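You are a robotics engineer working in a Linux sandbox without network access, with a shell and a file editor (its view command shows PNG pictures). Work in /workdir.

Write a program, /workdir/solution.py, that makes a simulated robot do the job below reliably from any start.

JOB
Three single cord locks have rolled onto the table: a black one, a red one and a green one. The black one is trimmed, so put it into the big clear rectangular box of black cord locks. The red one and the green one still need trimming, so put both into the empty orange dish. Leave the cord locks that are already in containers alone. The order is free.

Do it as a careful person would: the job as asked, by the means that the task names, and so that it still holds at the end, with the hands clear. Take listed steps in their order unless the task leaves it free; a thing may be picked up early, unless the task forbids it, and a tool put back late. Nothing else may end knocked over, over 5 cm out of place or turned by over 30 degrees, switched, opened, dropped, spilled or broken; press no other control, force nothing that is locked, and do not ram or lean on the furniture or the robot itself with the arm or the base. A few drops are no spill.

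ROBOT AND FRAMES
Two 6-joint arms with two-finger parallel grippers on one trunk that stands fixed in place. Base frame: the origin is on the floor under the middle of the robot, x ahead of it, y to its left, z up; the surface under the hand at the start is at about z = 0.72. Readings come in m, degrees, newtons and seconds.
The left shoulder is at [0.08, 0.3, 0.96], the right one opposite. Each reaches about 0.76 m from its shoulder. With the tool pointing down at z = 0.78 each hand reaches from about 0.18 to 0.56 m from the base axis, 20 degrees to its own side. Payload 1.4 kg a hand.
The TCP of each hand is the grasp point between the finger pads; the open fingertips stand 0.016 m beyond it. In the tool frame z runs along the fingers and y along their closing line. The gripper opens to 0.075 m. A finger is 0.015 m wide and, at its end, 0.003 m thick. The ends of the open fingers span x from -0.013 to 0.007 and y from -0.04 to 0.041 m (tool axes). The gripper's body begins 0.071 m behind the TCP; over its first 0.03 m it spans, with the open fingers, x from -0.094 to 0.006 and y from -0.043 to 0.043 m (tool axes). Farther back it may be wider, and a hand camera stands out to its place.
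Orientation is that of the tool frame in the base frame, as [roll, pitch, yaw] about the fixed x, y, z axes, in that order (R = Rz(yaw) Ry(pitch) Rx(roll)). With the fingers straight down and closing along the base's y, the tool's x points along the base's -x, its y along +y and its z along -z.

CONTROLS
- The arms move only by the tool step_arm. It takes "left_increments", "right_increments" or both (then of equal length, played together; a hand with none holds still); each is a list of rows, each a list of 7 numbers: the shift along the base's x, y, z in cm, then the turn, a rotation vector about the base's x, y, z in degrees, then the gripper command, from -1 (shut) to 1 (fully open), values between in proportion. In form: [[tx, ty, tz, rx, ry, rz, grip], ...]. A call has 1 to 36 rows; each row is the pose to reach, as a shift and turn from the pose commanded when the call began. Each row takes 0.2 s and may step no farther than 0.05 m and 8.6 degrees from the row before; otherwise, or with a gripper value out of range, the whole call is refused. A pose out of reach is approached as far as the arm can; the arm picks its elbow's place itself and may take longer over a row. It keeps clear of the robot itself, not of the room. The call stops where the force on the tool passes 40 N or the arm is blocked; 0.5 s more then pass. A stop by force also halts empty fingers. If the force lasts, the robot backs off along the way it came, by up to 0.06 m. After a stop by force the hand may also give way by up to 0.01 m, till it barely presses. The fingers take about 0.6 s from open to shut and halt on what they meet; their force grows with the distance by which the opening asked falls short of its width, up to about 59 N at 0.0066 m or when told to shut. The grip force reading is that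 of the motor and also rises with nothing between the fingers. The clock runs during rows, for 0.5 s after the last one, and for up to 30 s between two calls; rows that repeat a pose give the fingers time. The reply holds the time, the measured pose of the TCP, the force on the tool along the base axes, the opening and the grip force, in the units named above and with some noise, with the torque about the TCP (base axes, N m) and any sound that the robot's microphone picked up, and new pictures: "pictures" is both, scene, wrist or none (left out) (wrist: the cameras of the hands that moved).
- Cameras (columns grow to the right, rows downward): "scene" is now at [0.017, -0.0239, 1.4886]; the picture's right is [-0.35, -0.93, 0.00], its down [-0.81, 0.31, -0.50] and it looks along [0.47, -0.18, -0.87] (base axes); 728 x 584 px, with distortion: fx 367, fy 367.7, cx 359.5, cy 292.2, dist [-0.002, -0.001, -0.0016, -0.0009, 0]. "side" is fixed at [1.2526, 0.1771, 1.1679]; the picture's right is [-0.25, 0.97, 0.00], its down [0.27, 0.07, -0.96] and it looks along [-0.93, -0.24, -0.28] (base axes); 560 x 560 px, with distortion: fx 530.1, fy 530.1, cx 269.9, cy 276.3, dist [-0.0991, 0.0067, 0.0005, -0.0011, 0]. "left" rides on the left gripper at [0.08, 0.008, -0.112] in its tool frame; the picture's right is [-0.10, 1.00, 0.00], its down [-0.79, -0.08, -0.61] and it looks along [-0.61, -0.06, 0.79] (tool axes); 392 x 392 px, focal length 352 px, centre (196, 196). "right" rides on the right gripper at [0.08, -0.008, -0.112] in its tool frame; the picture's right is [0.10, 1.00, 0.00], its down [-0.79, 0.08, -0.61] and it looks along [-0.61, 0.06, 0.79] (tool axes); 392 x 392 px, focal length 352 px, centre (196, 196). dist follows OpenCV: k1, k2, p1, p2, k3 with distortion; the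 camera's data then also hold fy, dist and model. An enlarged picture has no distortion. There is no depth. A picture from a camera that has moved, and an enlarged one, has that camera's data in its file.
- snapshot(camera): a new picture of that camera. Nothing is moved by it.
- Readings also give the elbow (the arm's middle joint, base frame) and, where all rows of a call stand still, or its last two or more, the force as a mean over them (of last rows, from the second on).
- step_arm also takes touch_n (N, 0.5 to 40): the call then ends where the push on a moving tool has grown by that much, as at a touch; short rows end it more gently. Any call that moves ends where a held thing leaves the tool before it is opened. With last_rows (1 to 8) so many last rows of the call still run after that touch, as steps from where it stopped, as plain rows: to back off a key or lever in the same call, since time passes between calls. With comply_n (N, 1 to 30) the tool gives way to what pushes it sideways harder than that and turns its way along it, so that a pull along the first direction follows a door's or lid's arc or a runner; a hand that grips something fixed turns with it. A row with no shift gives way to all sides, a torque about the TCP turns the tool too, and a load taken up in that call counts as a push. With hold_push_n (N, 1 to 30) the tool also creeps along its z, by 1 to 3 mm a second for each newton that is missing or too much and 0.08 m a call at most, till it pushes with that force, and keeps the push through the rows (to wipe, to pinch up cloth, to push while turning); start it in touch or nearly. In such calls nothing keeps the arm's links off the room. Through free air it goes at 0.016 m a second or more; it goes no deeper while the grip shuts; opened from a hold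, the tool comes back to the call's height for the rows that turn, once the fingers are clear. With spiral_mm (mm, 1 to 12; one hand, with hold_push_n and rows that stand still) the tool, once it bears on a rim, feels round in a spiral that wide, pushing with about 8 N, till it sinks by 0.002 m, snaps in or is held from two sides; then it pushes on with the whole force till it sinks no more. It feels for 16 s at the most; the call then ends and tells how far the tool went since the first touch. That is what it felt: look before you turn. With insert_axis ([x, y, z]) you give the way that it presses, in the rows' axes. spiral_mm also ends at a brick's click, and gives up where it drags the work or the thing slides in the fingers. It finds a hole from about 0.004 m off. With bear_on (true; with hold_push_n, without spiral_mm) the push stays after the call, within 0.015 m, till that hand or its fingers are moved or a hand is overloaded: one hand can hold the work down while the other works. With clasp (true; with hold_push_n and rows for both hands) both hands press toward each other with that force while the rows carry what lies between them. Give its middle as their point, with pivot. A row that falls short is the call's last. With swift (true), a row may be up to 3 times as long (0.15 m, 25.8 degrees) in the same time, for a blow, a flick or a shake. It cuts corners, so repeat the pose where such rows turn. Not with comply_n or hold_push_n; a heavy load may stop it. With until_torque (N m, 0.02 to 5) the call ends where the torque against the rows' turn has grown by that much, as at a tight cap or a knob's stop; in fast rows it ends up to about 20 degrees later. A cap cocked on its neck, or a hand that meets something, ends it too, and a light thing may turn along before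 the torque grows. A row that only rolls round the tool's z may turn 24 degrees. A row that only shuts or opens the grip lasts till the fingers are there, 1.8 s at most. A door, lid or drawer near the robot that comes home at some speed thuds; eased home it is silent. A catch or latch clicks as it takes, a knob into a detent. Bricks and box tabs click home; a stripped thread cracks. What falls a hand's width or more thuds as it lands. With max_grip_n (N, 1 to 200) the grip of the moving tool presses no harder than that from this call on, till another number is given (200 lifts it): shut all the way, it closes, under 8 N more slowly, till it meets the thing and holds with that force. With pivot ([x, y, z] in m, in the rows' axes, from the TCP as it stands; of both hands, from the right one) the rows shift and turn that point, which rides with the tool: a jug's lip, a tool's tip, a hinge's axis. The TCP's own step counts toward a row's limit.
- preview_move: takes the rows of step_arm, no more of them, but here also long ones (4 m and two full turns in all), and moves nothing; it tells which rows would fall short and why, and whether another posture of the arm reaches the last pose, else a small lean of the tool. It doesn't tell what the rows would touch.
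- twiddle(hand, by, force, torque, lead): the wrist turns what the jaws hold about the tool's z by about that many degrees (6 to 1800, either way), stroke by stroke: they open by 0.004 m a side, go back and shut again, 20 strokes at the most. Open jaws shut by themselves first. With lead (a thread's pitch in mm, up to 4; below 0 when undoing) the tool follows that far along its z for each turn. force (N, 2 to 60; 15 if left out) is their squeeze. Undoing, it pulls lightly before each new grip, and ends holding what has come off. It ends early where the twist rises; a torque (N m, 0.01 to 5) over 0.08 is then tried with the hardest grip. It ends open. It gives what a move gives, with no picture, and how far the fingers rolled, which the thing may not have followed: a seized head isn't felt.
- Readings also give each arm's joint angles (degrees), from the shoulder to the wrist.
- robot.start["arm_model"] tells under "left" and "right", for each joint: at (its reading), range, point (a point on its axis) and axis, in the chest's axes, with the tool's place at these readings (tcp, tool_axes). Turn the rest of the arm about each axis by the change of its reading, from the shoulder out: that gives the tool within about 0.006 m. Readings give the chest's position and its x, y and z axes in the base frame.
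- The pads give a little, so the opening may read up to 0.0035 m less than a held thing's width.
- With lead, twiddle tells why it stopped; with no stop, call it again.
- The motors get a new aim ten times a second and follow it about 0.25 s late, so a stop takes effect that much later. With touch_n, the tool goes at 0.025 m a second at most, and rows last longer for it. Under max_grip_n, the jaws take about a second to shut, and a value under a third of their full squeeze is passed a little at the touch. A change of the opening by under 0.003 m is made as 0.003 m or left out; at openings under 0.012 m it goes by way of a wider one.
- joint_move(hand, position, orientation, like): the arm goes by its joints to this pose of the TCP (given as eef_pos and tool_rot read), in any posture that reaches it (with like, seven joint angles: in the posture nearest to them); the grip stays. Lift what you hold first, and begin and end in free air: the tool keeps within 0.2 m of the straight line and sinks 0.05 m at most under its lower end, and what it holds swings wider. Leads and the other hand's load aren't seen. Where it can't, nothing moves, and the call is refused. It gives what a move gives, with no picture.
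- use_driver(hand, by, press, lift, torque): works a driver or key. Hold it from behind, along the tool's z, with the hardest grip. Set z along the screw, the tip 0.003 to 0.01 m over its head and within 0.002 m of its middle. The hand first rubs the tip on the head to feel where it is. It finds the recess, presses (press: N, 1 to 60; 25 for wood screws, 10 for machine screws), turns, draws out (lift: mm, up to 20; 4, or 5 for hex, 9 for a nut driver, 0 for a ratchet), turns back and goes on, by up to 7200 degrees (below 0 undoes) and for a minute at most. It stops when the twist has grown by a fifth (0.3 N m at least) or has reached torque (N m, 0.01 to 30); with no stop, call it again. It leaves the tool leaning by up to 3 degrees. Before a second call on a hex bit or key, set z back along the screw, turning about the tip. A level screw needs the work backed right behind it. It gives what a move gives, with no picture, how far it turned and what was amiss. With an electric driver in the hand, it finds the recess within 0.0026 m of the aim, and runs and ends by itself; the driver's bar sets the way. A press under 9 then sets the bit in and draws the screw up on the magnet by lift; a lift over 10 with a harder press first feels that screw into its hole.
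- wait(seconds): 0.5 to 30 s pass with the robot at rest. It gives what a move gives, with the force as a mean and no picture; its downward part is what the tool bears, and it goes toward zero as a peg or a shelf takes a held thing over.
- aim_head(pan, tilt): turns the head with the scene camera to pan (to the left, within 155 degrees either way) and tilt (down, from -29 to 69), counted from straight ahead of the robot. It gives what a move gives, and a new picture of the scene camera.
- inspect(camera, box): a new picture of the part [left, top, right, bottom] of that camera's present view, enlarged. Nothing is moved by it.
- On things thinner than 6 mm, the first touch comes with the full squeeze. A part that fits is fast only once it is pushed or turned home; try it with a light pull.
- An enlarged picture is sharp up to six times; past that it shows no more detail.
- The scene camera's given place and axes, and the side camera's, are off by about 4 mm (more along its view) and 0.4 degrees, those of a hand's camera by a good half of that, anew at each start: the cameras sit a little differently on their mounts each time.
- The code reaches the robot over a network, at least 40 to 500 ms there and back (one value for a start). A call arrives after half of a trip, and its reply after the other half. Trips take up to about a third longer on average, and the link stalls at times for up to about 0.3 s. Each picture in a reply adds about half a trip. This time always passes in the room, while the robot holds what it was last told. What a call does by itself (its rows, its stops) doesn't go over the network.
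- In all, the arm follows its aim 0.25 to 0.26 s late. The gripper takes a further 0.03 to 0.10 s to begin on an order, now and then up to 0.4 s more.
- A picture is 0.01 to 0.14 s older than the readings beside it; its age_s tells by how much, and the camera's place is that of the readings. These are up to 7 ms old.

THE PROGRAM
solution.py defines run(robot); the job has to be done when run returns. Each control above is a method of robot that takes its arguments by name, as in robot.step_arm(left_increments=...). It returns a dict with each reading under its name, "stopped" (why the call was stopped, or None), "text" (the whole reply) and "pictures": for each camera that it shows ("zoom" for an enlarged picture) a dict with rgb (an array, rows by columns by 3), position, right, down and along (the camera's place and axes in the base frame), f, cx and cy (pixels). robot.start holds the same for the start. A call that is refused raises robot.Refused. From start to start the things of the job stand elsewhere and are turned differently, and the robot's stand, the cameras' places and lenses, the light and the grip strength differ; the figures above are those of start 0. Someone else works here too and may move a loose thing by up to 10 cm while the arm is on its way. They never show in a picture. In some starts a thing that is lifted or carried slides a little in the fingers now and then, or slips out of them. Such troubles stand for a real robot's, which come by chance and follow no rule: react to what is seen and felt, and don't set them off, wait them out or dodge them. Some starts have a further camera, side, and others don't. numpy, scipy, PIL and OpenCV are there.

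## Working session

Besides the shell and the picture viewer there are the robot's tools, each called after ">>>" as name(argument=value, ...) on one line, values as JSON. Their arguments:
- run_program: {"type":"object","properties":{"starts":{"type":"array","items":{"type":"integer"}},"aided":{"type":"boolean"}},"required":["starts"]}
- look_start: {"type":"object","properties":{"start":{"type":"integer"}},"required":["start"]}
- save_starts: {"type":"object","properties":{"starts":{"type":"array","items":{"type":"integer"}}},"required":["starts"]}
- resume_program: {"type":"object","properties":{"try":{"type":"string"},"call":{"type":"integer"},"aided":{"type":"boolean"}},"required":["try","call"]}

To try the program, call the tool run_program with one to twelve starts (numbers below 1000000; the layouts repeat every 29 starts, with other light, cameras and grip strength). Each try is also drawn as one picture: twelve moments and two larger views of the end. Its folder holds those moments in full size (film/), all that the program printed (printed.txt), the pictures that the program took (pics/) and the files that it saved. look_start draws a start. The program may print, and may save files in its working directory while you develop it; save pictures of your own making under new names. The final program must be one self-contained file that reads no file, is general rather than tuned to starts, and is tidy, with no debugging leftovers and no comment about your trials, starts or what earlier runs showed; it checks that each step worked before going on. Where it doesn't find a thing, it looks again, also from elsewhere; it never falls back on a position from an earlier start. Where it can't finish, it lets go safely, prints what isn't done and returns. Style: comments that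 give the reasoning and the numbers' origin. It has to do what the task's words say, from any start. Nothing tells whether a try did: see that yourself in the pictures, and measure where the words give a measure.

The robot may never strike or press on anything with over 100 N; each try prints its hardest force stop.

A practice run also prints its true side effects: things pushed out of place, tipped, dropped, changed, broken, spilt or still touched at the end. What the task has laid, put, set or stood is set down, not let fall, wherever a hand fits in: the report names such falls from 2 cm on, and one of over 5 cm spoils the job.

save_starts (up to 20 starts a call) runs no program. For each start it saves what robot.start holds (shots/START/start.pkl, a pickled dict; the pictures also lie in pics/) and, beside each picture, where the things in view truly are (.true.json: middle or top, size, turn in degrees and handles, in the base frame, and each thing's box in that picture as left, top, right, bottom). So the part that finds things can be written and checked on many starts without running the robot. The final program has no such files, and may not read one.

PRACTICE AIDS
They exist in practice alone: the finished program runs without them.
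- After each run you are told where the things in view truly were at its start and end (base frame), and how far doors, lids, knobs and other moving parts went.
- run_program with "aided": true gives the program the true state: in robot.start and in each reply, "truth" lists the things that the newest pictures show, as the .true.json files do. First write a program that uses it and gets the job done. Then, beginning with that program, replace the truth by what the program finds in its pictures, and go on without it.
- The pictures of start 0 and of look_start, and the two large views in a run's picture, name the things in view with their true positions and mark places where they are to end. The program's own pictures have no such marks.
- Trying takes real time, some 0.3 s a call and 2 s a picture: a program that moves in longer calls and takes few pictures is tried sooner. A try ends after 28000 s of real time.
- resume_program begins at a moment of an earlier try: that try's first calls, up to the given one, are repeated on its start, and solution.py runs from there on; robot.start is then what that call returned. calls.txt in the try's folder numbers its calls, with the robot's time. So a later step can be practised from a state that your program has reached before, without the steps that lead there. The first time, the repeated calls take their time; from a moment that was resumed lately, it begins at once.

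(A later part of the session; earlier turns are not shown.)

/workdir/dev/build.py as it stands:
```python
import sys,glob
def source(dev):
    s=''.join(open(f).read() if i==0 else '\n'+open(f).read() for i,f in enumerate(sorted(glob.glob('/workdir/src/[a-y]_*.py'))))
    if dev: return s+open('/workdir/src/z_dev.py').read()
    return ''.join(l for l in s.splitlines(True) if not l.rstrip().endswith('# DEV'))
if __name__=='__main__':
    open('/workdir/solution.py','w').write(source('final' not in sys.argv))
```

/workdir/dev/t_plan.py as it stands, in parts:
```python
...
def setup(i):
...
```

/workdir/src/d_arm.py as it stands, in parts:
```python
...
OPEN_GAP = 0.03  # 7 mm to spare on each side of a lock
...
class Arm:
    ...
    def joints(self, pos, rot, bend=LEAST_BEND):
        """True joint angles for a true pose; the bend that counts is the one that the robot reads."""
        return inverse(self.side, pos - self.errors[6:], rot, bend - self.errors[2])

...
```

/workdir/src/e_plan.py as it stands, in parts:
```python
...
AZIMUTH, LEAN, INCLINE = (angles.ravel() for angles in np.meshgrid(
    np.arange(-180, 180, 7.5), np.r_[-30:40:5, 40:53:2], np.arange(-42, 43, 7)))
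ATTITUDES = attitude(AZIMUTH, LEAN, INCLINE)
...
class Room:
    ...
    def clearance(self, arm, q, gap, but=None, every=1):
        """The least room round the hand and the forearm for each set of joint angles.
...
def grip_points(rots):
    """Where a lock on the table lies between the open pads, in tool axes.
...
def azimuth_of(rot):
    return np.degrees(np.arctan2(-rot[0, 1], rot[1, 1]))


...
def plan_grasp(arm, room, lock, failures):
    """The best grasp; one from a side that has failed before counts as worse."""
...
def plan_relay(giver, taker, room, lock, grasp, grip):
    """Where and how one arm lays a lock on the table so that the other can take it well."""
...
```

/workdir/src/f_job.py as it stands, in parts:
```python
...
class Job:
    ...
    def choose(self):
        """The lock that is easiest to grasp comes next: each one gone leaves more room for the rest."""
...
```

```bash
cd /workdir; cat dev/xb.sh; cat > exp/close.py <<'EOF'
import numpy as np, cv2
def run(robot):
    side = "right"
    print({k: robot.start[k] for k in robot.start if k.startswith(side)} if hasattr(robot.start, "keys") else None)
    tiles = []
    def look(tag):
        pic = robot.inspect(camera=side, box=[120, 90, 280, 250])["pictures"]["zoom"]
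        im = cv2.resize(pic["rgb"], (400, 400))
        cv2.putText(im, tag, (5, 390), 0, 0.6, (255, 0, 0), 2)
        tiles.append(im)
    look("start")
    for gap in (0.025, 0.0215, 0.018, 0.0145, 0.0):
        r = robot.step_arm(**{side + "_increments": [[0, 0, 0, 0, 0, 0, gap / 0.0375 - 1]] * 6}, max_grip_n=6)
        print(gap, r[side + "_finger_gap"], r[side + "_finger_force"], r[side + "_eef_pos"], r[side + "_contact_force"])
        look("gap %.4f" % r[side + "_finger_gap"])
    cv2.imwrite("close.png", np.vstack([np.hstack(tiles[:3]), np.hstack(tiles[3:])])[..., ::-1])
EOF
cp exp/close.py solution.py
```

```text
#!/bin/bash
# build with an experiment
cd /workdir; python3 dev/build.py; python3 - $1 <<'P'
import sys
s=open('/workdir/solution.py').read()
s=s.replace('ROUNDS = 8\n','ROUNDS = 8\n'+open(sys.argv[1]).read())
open('/workdir/solution.py','w').write(s)
compile(s,'x','exec')
P
```

>>> resume_program(try="043_start312", call=28)

```text
start 312: the program ran to its end; ended at 45 s after 11 calls; force stops 0; side effects: lock is still touched; picture: runs/045_start312/film.png
truly, at the start (base frame, m): cord lock middle [0.501, 0.127, 0.726], turned -26.0 degrees; storage box middle [0.674, -0.108, 0.788], turned -173.0 degrees; cord lock middle [0.669, 0.162, 0.726], turned 11.0 degrees; plastic dish middle [0.298, 0.041, 0.739], turned -4.0 degrees; cord lock middle [0.442, 0.073, 0.726], turned -150.0 degrees; black cord lock plunger middle [0.508, 0.124, 0.726], slid to -0.0 (shut 0.0, open 0.003); power bank plug middle [0.377, 0.306, 0.548], turned 136.0 degrees; power lead middle [0.451, 0.261, 0.547]; record key middle [0.512, 0.267, 0.561], slid to -0.0 (shut 0.0, open 0.001); red cord lock plunger middle [0.676, 0.163,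 0.726], slid to -0.0 (shut 0.0, open 0.003); carrying loop middle [0.44, 0.3, 0.535]; power bank middle [0.424, 0.371, 0.54], turned 136.0 degrees; recorder fan middle [0.54, 0.284, 0.553], turned to 0.0 degrees (shut 0.0, open 360.0); recorder plug middle [0.543, 0.24, 0.55], turned 156.0 degrees; data recorder middle [0.548, 0.283, 0.54], turned 156.0 degrees; kitchen scale middle [0.595, -0.615, 0.729], turned -90.0 degrees
truly, at the end (base frame, m): cord lock middle [0.511, 0.128, 0.728], turned 61.0 degrees; storage box middle [0.674, -0.108, 0.788], turned -173.0 degrees; cord lock middle [0.669, 0.162, 0.726], turned 11.0 degrees; plastic dish middle [0.298, 0.041, 0.739], turned -4.0 degrees; cord lock middle [0.442, 0.073, 0.726], turned -150.0 degrees; black cord lock plunger middle [0.514, 0.134, 0.726], slid to -0.0 (shut 0.0, open 0.003); green cord lock plunger middle [0.436, 0.069, 0.726], slid to -0.0 (shut 0.0, open 0.003); red cord lock plunger middle [0.676, 0.163, 0.726], slid to -0.0 (shut 0.0, open 0.003); recorder plug middle [0.543, 0.24, 0.55], turned 156.0 degrees; record key middle [0.512, 0.267, 0.561], slid to -0.0 (shut 0.0, open 0.001); power lead middle [0.451, 0.261, 0.547]; recorder fan middle [0.54, 0.284, 0.553], turned to 0.0 degrees (shut 0.0, open 360.0); data recorder middle [0.548, 0.283, 0.54], turned 156.0 degrees; carrying loop middle [0.44, 0.3, 0.535]; power bank plug middle [0.377, 0.306, 0.548], turned 136.0 degrees; power bank middle [0.424, 0.371, 0.54], turned 136.0 degrees
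truly, parts that move: black cord lock plunger slides from 0 (shut) to 3 (open) mm: -0 at the start, -0 to -0 on the way, -0 at the end; record key slides from 0 (shut) to 1 (open) mm: -0 at the start, -0 to -0 on the way, -0 at the end; red cord lock plunger slides from 0 (shut) to 3 (open) mm: -0 at the start, -0 to -0 on the way, -0 at the end; recorder fan turns from 0 (shut) to 360 (open) degrees: 0 at the start, 0 to 0 on the way, 0 at the end; green cord lock plunger slides from 0 (shut) to 3 (open) mm: -0 at the start, -0 to -0 on the way, -0 at the end
{'right_eef_pos': [0.5004, 0.12, 0.7386], 'right_tool_rot': [172.1, 28.7, -169.0], 'right_contact_force': [-5.4, -4.9, 2.4], 'right_wrist_torque': [0.0, -0.06, -0.03], 'right_finger_gap': 0.03, 'right_finger_force': 0.0, 'right_joint angles': [43.9, 78.3, 0.0, 35.5, 37.5, 98.2, 28.8], 'right_elbow': [0.261, -0.1072, 1.0128]}
0.025 0.0261 0.6 [0.5007, 0.1197, 0.7384] [-3.5, -2.3, 2.4]
0.0215 0.0231 0.0 [0.5007, 0.1195, 0.7383] [-2.6, -1.2, 0.9]
0.018 0.0189 0.1 [0.5007, 0.1199, 0.7376] [-5.3, -5.0, 0.9]
0.0145 0.0159 0.0 [0.5011, 0.1199, 0.7377] [-3.1, -1.3, 1.1]
0.0 0.0147 6.1 [0.5019, 0.1212, 0.7377] [2.3, 2.9, 1.1]
```

```bash
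cd /workdir; cp /tmp/final_042.py solution.py; ls -d runs/044*; ls runs/044*/
```

```text
ls: cannot access 'runs/044*': No such file or directory
ls: cannot access 'runs/044*/': No such file or directory
```

```bash
cd /workdir; cmp solution.py /tmp/final_042.py && echo restored; ls runs/045_start312
```

```text
restored
calls.txt
close.png
film
film.png
pics
printed.txt
solution.py
```

View /workdir/runs/045_start312/close.png

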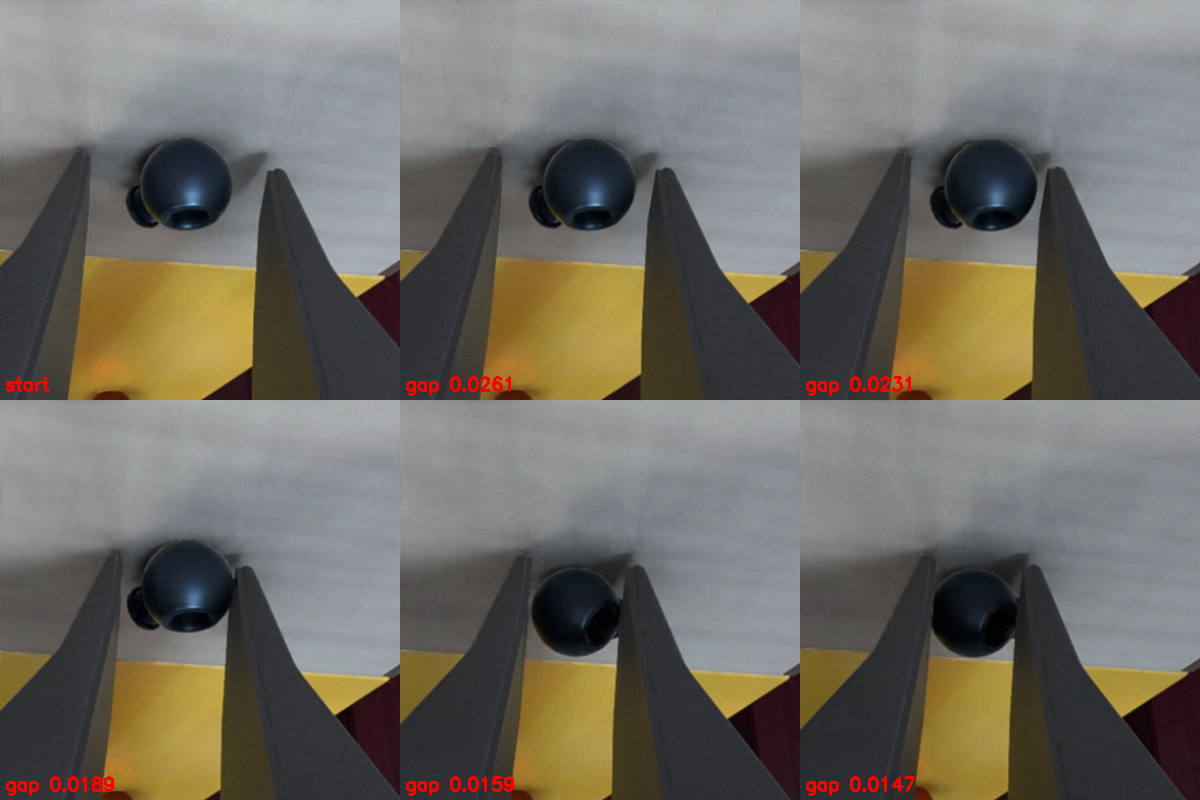

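```bash
cd /workdir; cat dev/t_plan.py; echo -----; cat dev/lib.py; ls shots | tr '\n' ' '; nproc
```

```text
import sys,pickle,json,time
sys.path.insert(0,'/workdir/dev')
from build import source
from kin import layouts
exec(source(True))
_log=log
class R: pass
LAY=layouts()
def setup(i):
    global log
    r=R(); r.start=pickle.load(open(f'/workdir/shots/{i}/start.pkl','rb')); l=LAY[i]
    log=lambda *a:None
    j=Job(r); y=np.radians(l['box']['yaw'])
    box=Box(np.array(l['box']['centre'][:2]),np.array([[np.cos(y),np.sin(y)],[-np.sin(y),np.cos(y)]]))
    locks=[Lock(c,np.array(t['centre']),t['yaw'],True) for c,t in zip(('black','red','green'),l['locks'])]
    j.room=Room(np.array(l['dish']['centre'][:2]),box,locks)
    j.room.table=ConvexHull([*box.corners(.02),*(j.room.dish+DISH_FLOOR_R*circle(12)),*[k.pos[:2] for k in locks]])
    return j
if __name__=='__main__':
  for i in map(int,sys.argv[1:]):
    j=setup(i); room=j.room; t0=time.time(); print('==',i,end=' ')
    while room.locks:
        l,arm,d=j.choose()
        g=plan_grasp(arm,room,l,[]); c=g.cost; G=grip_points(g.rot)
        sh=lambda p,gap=OPEN_GAP:show(arm,room,p,l,gap).split(' q ')[0].replace('cost ','c').replace('spot ','').replace('lean ','L').replace('incl ','I').replace('beyond ','b').replace('clear ','cl').replace('az ','A').replace('.0','')
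        if d==j.to_dish: p=plan_dish(arm,room,l,g,G)
        elif d==j.to_box: p=plan_box(arm,room,G)
        else: p=plan_relay(arm,j.arms[1-j.arms.index(arm)],room,l,g,G)
        if d!=j.to_dish or c>4: print(l.colour[0],arm.side[0],sh(g),'>',d.__name__[3:],sh(p,RELEASE_GAP if d==j.to_box else OPEN_GAP))
        if d==j.to_table: l.pos=p.spot; l.plunger+=azimuth_of(p.rot)-azimuth_of(g.rot)
        else: room.locks=[k for k in room.locks if k is not l]

-----
import numpy as np,cv2,pickle,json
from scipy.spatial.transform import Rotation as Rot
def proj(p,X):
    d=np.asarray(X,float)-p['position']; z=d@p['along']
    x=(d@p['right'])/z; y=(d@p['down'])/z
    if 'dist' in p:
        k1,k2,p1,p2,k3=p['dist']; r2=x*x+y*y; s=1+k1*r2+k2*r2*r2+k3*r2**3
        x,y=x*s+2*p1*x*y+p2*(r2+2*x*x), y*s+p1*(r2+2*y*y)+2*p2*x*y
    return np.stack([p['cx']+p['f']*x, p['cy']+p.get('fy',p['f'])*y],-1)
def ray(p,uv):
    uv=np.asarray(uv,float)
    d=p['along']+((uv[...,0:1]-p['cx'])/p['f'])*p['right']+((uv[...,1:2]-p['cy'])/p.get('fy',p['f']))*p['down']
    return d/np.linalg.norm(d,axis=-1,keepdims=True)
def onz(p,uv,z):
    d=ray(p,uv); return p['position']+d*((z-p['position'][2])/d[...,2:3])
def pose(o,h):
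    return np.array(o[h+'_eef_pos']),Rot.from_euler('xyz',o[h+'_tool_rot'],degrees=True).as_matrix()
def loadpic(base):
    p=json.load(open(base+'.json'))
    for k in ('position','right','down','along'): p[k]=np.array(p[k])
    p['rgb']=cv2.imread(base+'.png')[...,::-1].copy(); return p
def ortho(p,O,a,b,ra,rb,px):
    A,B=np.meshgrid(np.arange(ra[0],ra[1],px),np.arange(rb[0],rb[1],px))
    uv=proj(p,np.asarray(O)+A[...,None]*np.asarray(a)+B[...,None]*np.asarray(b)).astype(np.float32)
    return cv2.remap(p['rgb'],uv[...,0],uv[...,1],cv2.INTER_LINEAR)
0 1 10 100 108 11 12 13 130 14 15 159 16 17 18 188 19 2 20 21 217 22 23 24 25 26 27 28 29 290 291 294 295 297 299 3 30 301 308 31 312 314 316 318 32 33 34 35 36 37 38 39 4 5 6 7 8 9 2
```

```bash
cd /workdir; cat > dev/t_plunger.py <<'EOF'
import sys
variant=sys.argv[1]; ids=sys.argv[2:]; sys.argv=sys.argv[:1]
src=open('/workdir/dev/t_plan.py').read().split("if __name__")[0]
exec(src)
if variant=='new':
    def plunger_cost(plunger, azimuth):
        off=abs((plunger - azimuth + 180) % 360 - 180)
        return np.interp(off,[20,35,60,75,125,160],[0,5,5,2.5,2.5,0])
for i in map(int,ids):
    j=setup(i); room=j.room; out=[]
    while room.locks:
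        l,arm,d=j.choose()
        g=plan_grasp(arm,room,l,[]); G=grip_points(g.rot)
        k=np.abs(ATTITUDES-g.rot).sum((1,2)).argmin()
        rel=(l.plunger-AZIMUTH[k]+180)%360-180
        q,b=arm.joints(g.pos,g.rot); cl=room.clearance(arm,q[None],OPEN_GAP,l)[0]
        ahead = 28<abs(rel)<68 and LEAN[k]>-10 or 112<abs(rel)<152 and LEAN[k]<10
        out.append('%s%s%s(pl%d L%d I%d b%d cl%d c%.1f)>%s'%('**' if ahead else '',l.colour[0],arm.side[0],rel,LEAN[k],INCLINE[k],b*1000,cl*1000,g.cost,d.__name__[3]))
        if d==j.to_table:
            p=plan_relay(arm,j.arms[1-j.arms.index(arm)],room,l,g,G)
            l.pos=p.spot; l.plunger+=azimuth_of(p.rot)-azimuth_of(g.rot); j.relays+=1
        else: room.locks=[k for k in room.locks if k is not l]
    print(i,' '.join(out),flush=True)
EOF
(OMP_NUM_THREADS=1 python3 dev/t_plunger.py old $(seq 0 28) > /tmp/pl_old.txt 2>&1 &
OMP_NUM_THREADS=1 python3 dev/t_plunger.py new $(seq 0 28) > /tmp/pl_new.txt 2>&1; wait); grep -o '\*\*' /tmp/pl_old.txt | wc -l; grep -o '\*\*' /tmp/pl_new.txt | wc -l; paste -d'\n' /tmp/pl_old.txt /tmp/pl_new.txt | awk 'NR%2{a=$0;next} (a ~ /\*\*/ || $0 ~ /\*\*/){print "old " a; print "new " $0}'
```

```text
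8
6
old 0 gl(pl-16 L25 I0 b-13 cl63 c0.7)>d rl(pl15 L15 I-7 b-21 cl26 c1.9)>d **bl(pl-39 L46 I0 b-11 cl20 c4.0)>t br(pl-166 L20 I0 b-30 cl30 c0.2)>b
new 0 gl(pl-16 L25 I0 b-13 cl63 c0.7)>d rl(pl15 L15 I-7 b-21 cl26 c1.9)>d bl(pl-76 L46 I-7 b-51 cl19 c6.0)>t br(pl171 L20 I0 b-30 cl30 c0.2)>b
old 6 gl(pl16 L0 I0 b-129 cl72 c0.0)>d rl(pl20 L15 I0 b-17 cl68 c0.4)>d **bl(pl-47 L44 I0 b-20 cl25 c3.6)>t br(pl-167 L15 I0 b-13 cl40 c0.1)>b
new 6 gl(pl16 L0 I0 b-129 cl72 c0.0)>d rl(pl20 L15 I0 b-17 cl68 c0.4)>d **bl(pl140 L-25 I-7 b-21 cl22 c4.4)>t br(pl163 L15 I0 b-13 cl39 c0.1)>b
old 7 gl(pl159 L10 I0 b-57 cl30 c0.2)>d rl(pl160 L35 I0 b-18 cl49 c0.9)>d **bl(pl-56 L44 I0 b-9 cl21 c5.1)>t br(pl-161 L30 I0 b-26 cl34 c0.5)>b
new 7 gl(pl159 L10 I0 b-57 cl30 c0.2)>d rl(pl160 L35 I0 b-18 cl49 c0.9)>d **bl(pl123 L-30 I0 b-8 cl20 c5.3)>t br(pl161 L30 I0 b-26 cl34 c0.5)>b
old 8 gl(pl-164 L0 I0 b-55 cl72 c0.2)>d bl(pl0 L-5 I0 b-13 cl64 c0.6)>b **rl(pl150 L-20 I0 b-17 cl32 c1.5)>d
new 8 gl(pl-164 L0 I0 b-55 cl72 c0.2)>d bl(pl0 L-5 I0 b-13 cl64 c0.6)>b **rl(pl150 L-20 I0 b-17 cl32 c1.5)>d
old 15 rl(pl14 L0 I0 b-50 cl72 c0.2)>d gl(pl-162 L-20 I0 b-96 cl26 c0.9)>d **bl(pl151 L-10 I0 b-14 cl56 c1.3)>t br(pl166 L20 I0 b-18 cl29 c0.2)>b
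new 15 rl(pl14 L0 I0 b-50 cl72 c0.2)>d gl(pl-162 L-20 I0 b-96 cl26 c0.9)>d **bl(pl151 L-10 I0 b-14 cl56 c1.3)>t br(pl166 L20 I0 b-18 cl29 c0.2)>b
old 16 gl(pl161 L0 I0 b-194 cl51 c0.3)>d rl(pl-165 L0 I0 b-88 cl48 c0.3)>d **bl(pl146 L-20 I0 b-16 cl38 c1.9)>b
new 16 gl(pl161 L0 I0 b-194 cl51 c0.3)>d rl(pl-165 L0 I0 b-88 cl48 c0.3)>d **bl(pl146 L-20 I0 b-16 cl38 c1.9)>b
old 17 gl(pl-19 L20 I0 b-14 cl61 c0.2)>d **rl(pl114 L0 I0 b-29 cl31 c2.6)>d bl(pl-1 L25 I-7 b-79 cl20 c2.7)>b
new 17 gl(pl-19 L20 I0 b-14 cl61 c0.2)>d **rl(pl114 L0 I0 b-29 cl31 c2.6)>d bl(pl-1 L25 I-7 b-79 cl20 c2.7)>b
old 21 rl(pl172 L10 I0 b-70 cl24 c0.7)>d gl(pl-151 L46 I-14 b-13 cl17 c8.7)>d **bl(pl-50 L52 I14 b-2 cl9 c17.4)>t br(pl-13 L0 I0 b-87 cl32 c0.6)>b
new 21 rl(pl172 L10 I0 b-70 cl24 c0.7)>d gl(pl-151 L46 I-14 b-13 cl17 c8.7)>d bl(pl-88 L52 I-14 b-2 cl5 c19.4)>t br(pl159 L25 I0 b-128 cl27 c0.6)>b
```

```bash
cd /workdir; cmp solution.py runs/043_start318/solution.py && cmp solution.py runs/042_start108/solution.py && echo "solution.py is the tested program"; python3 -c "import solution; print(callable(solution.run))"; rm -rf __pycache__
```

```text
solution.py is the tested program
True
```

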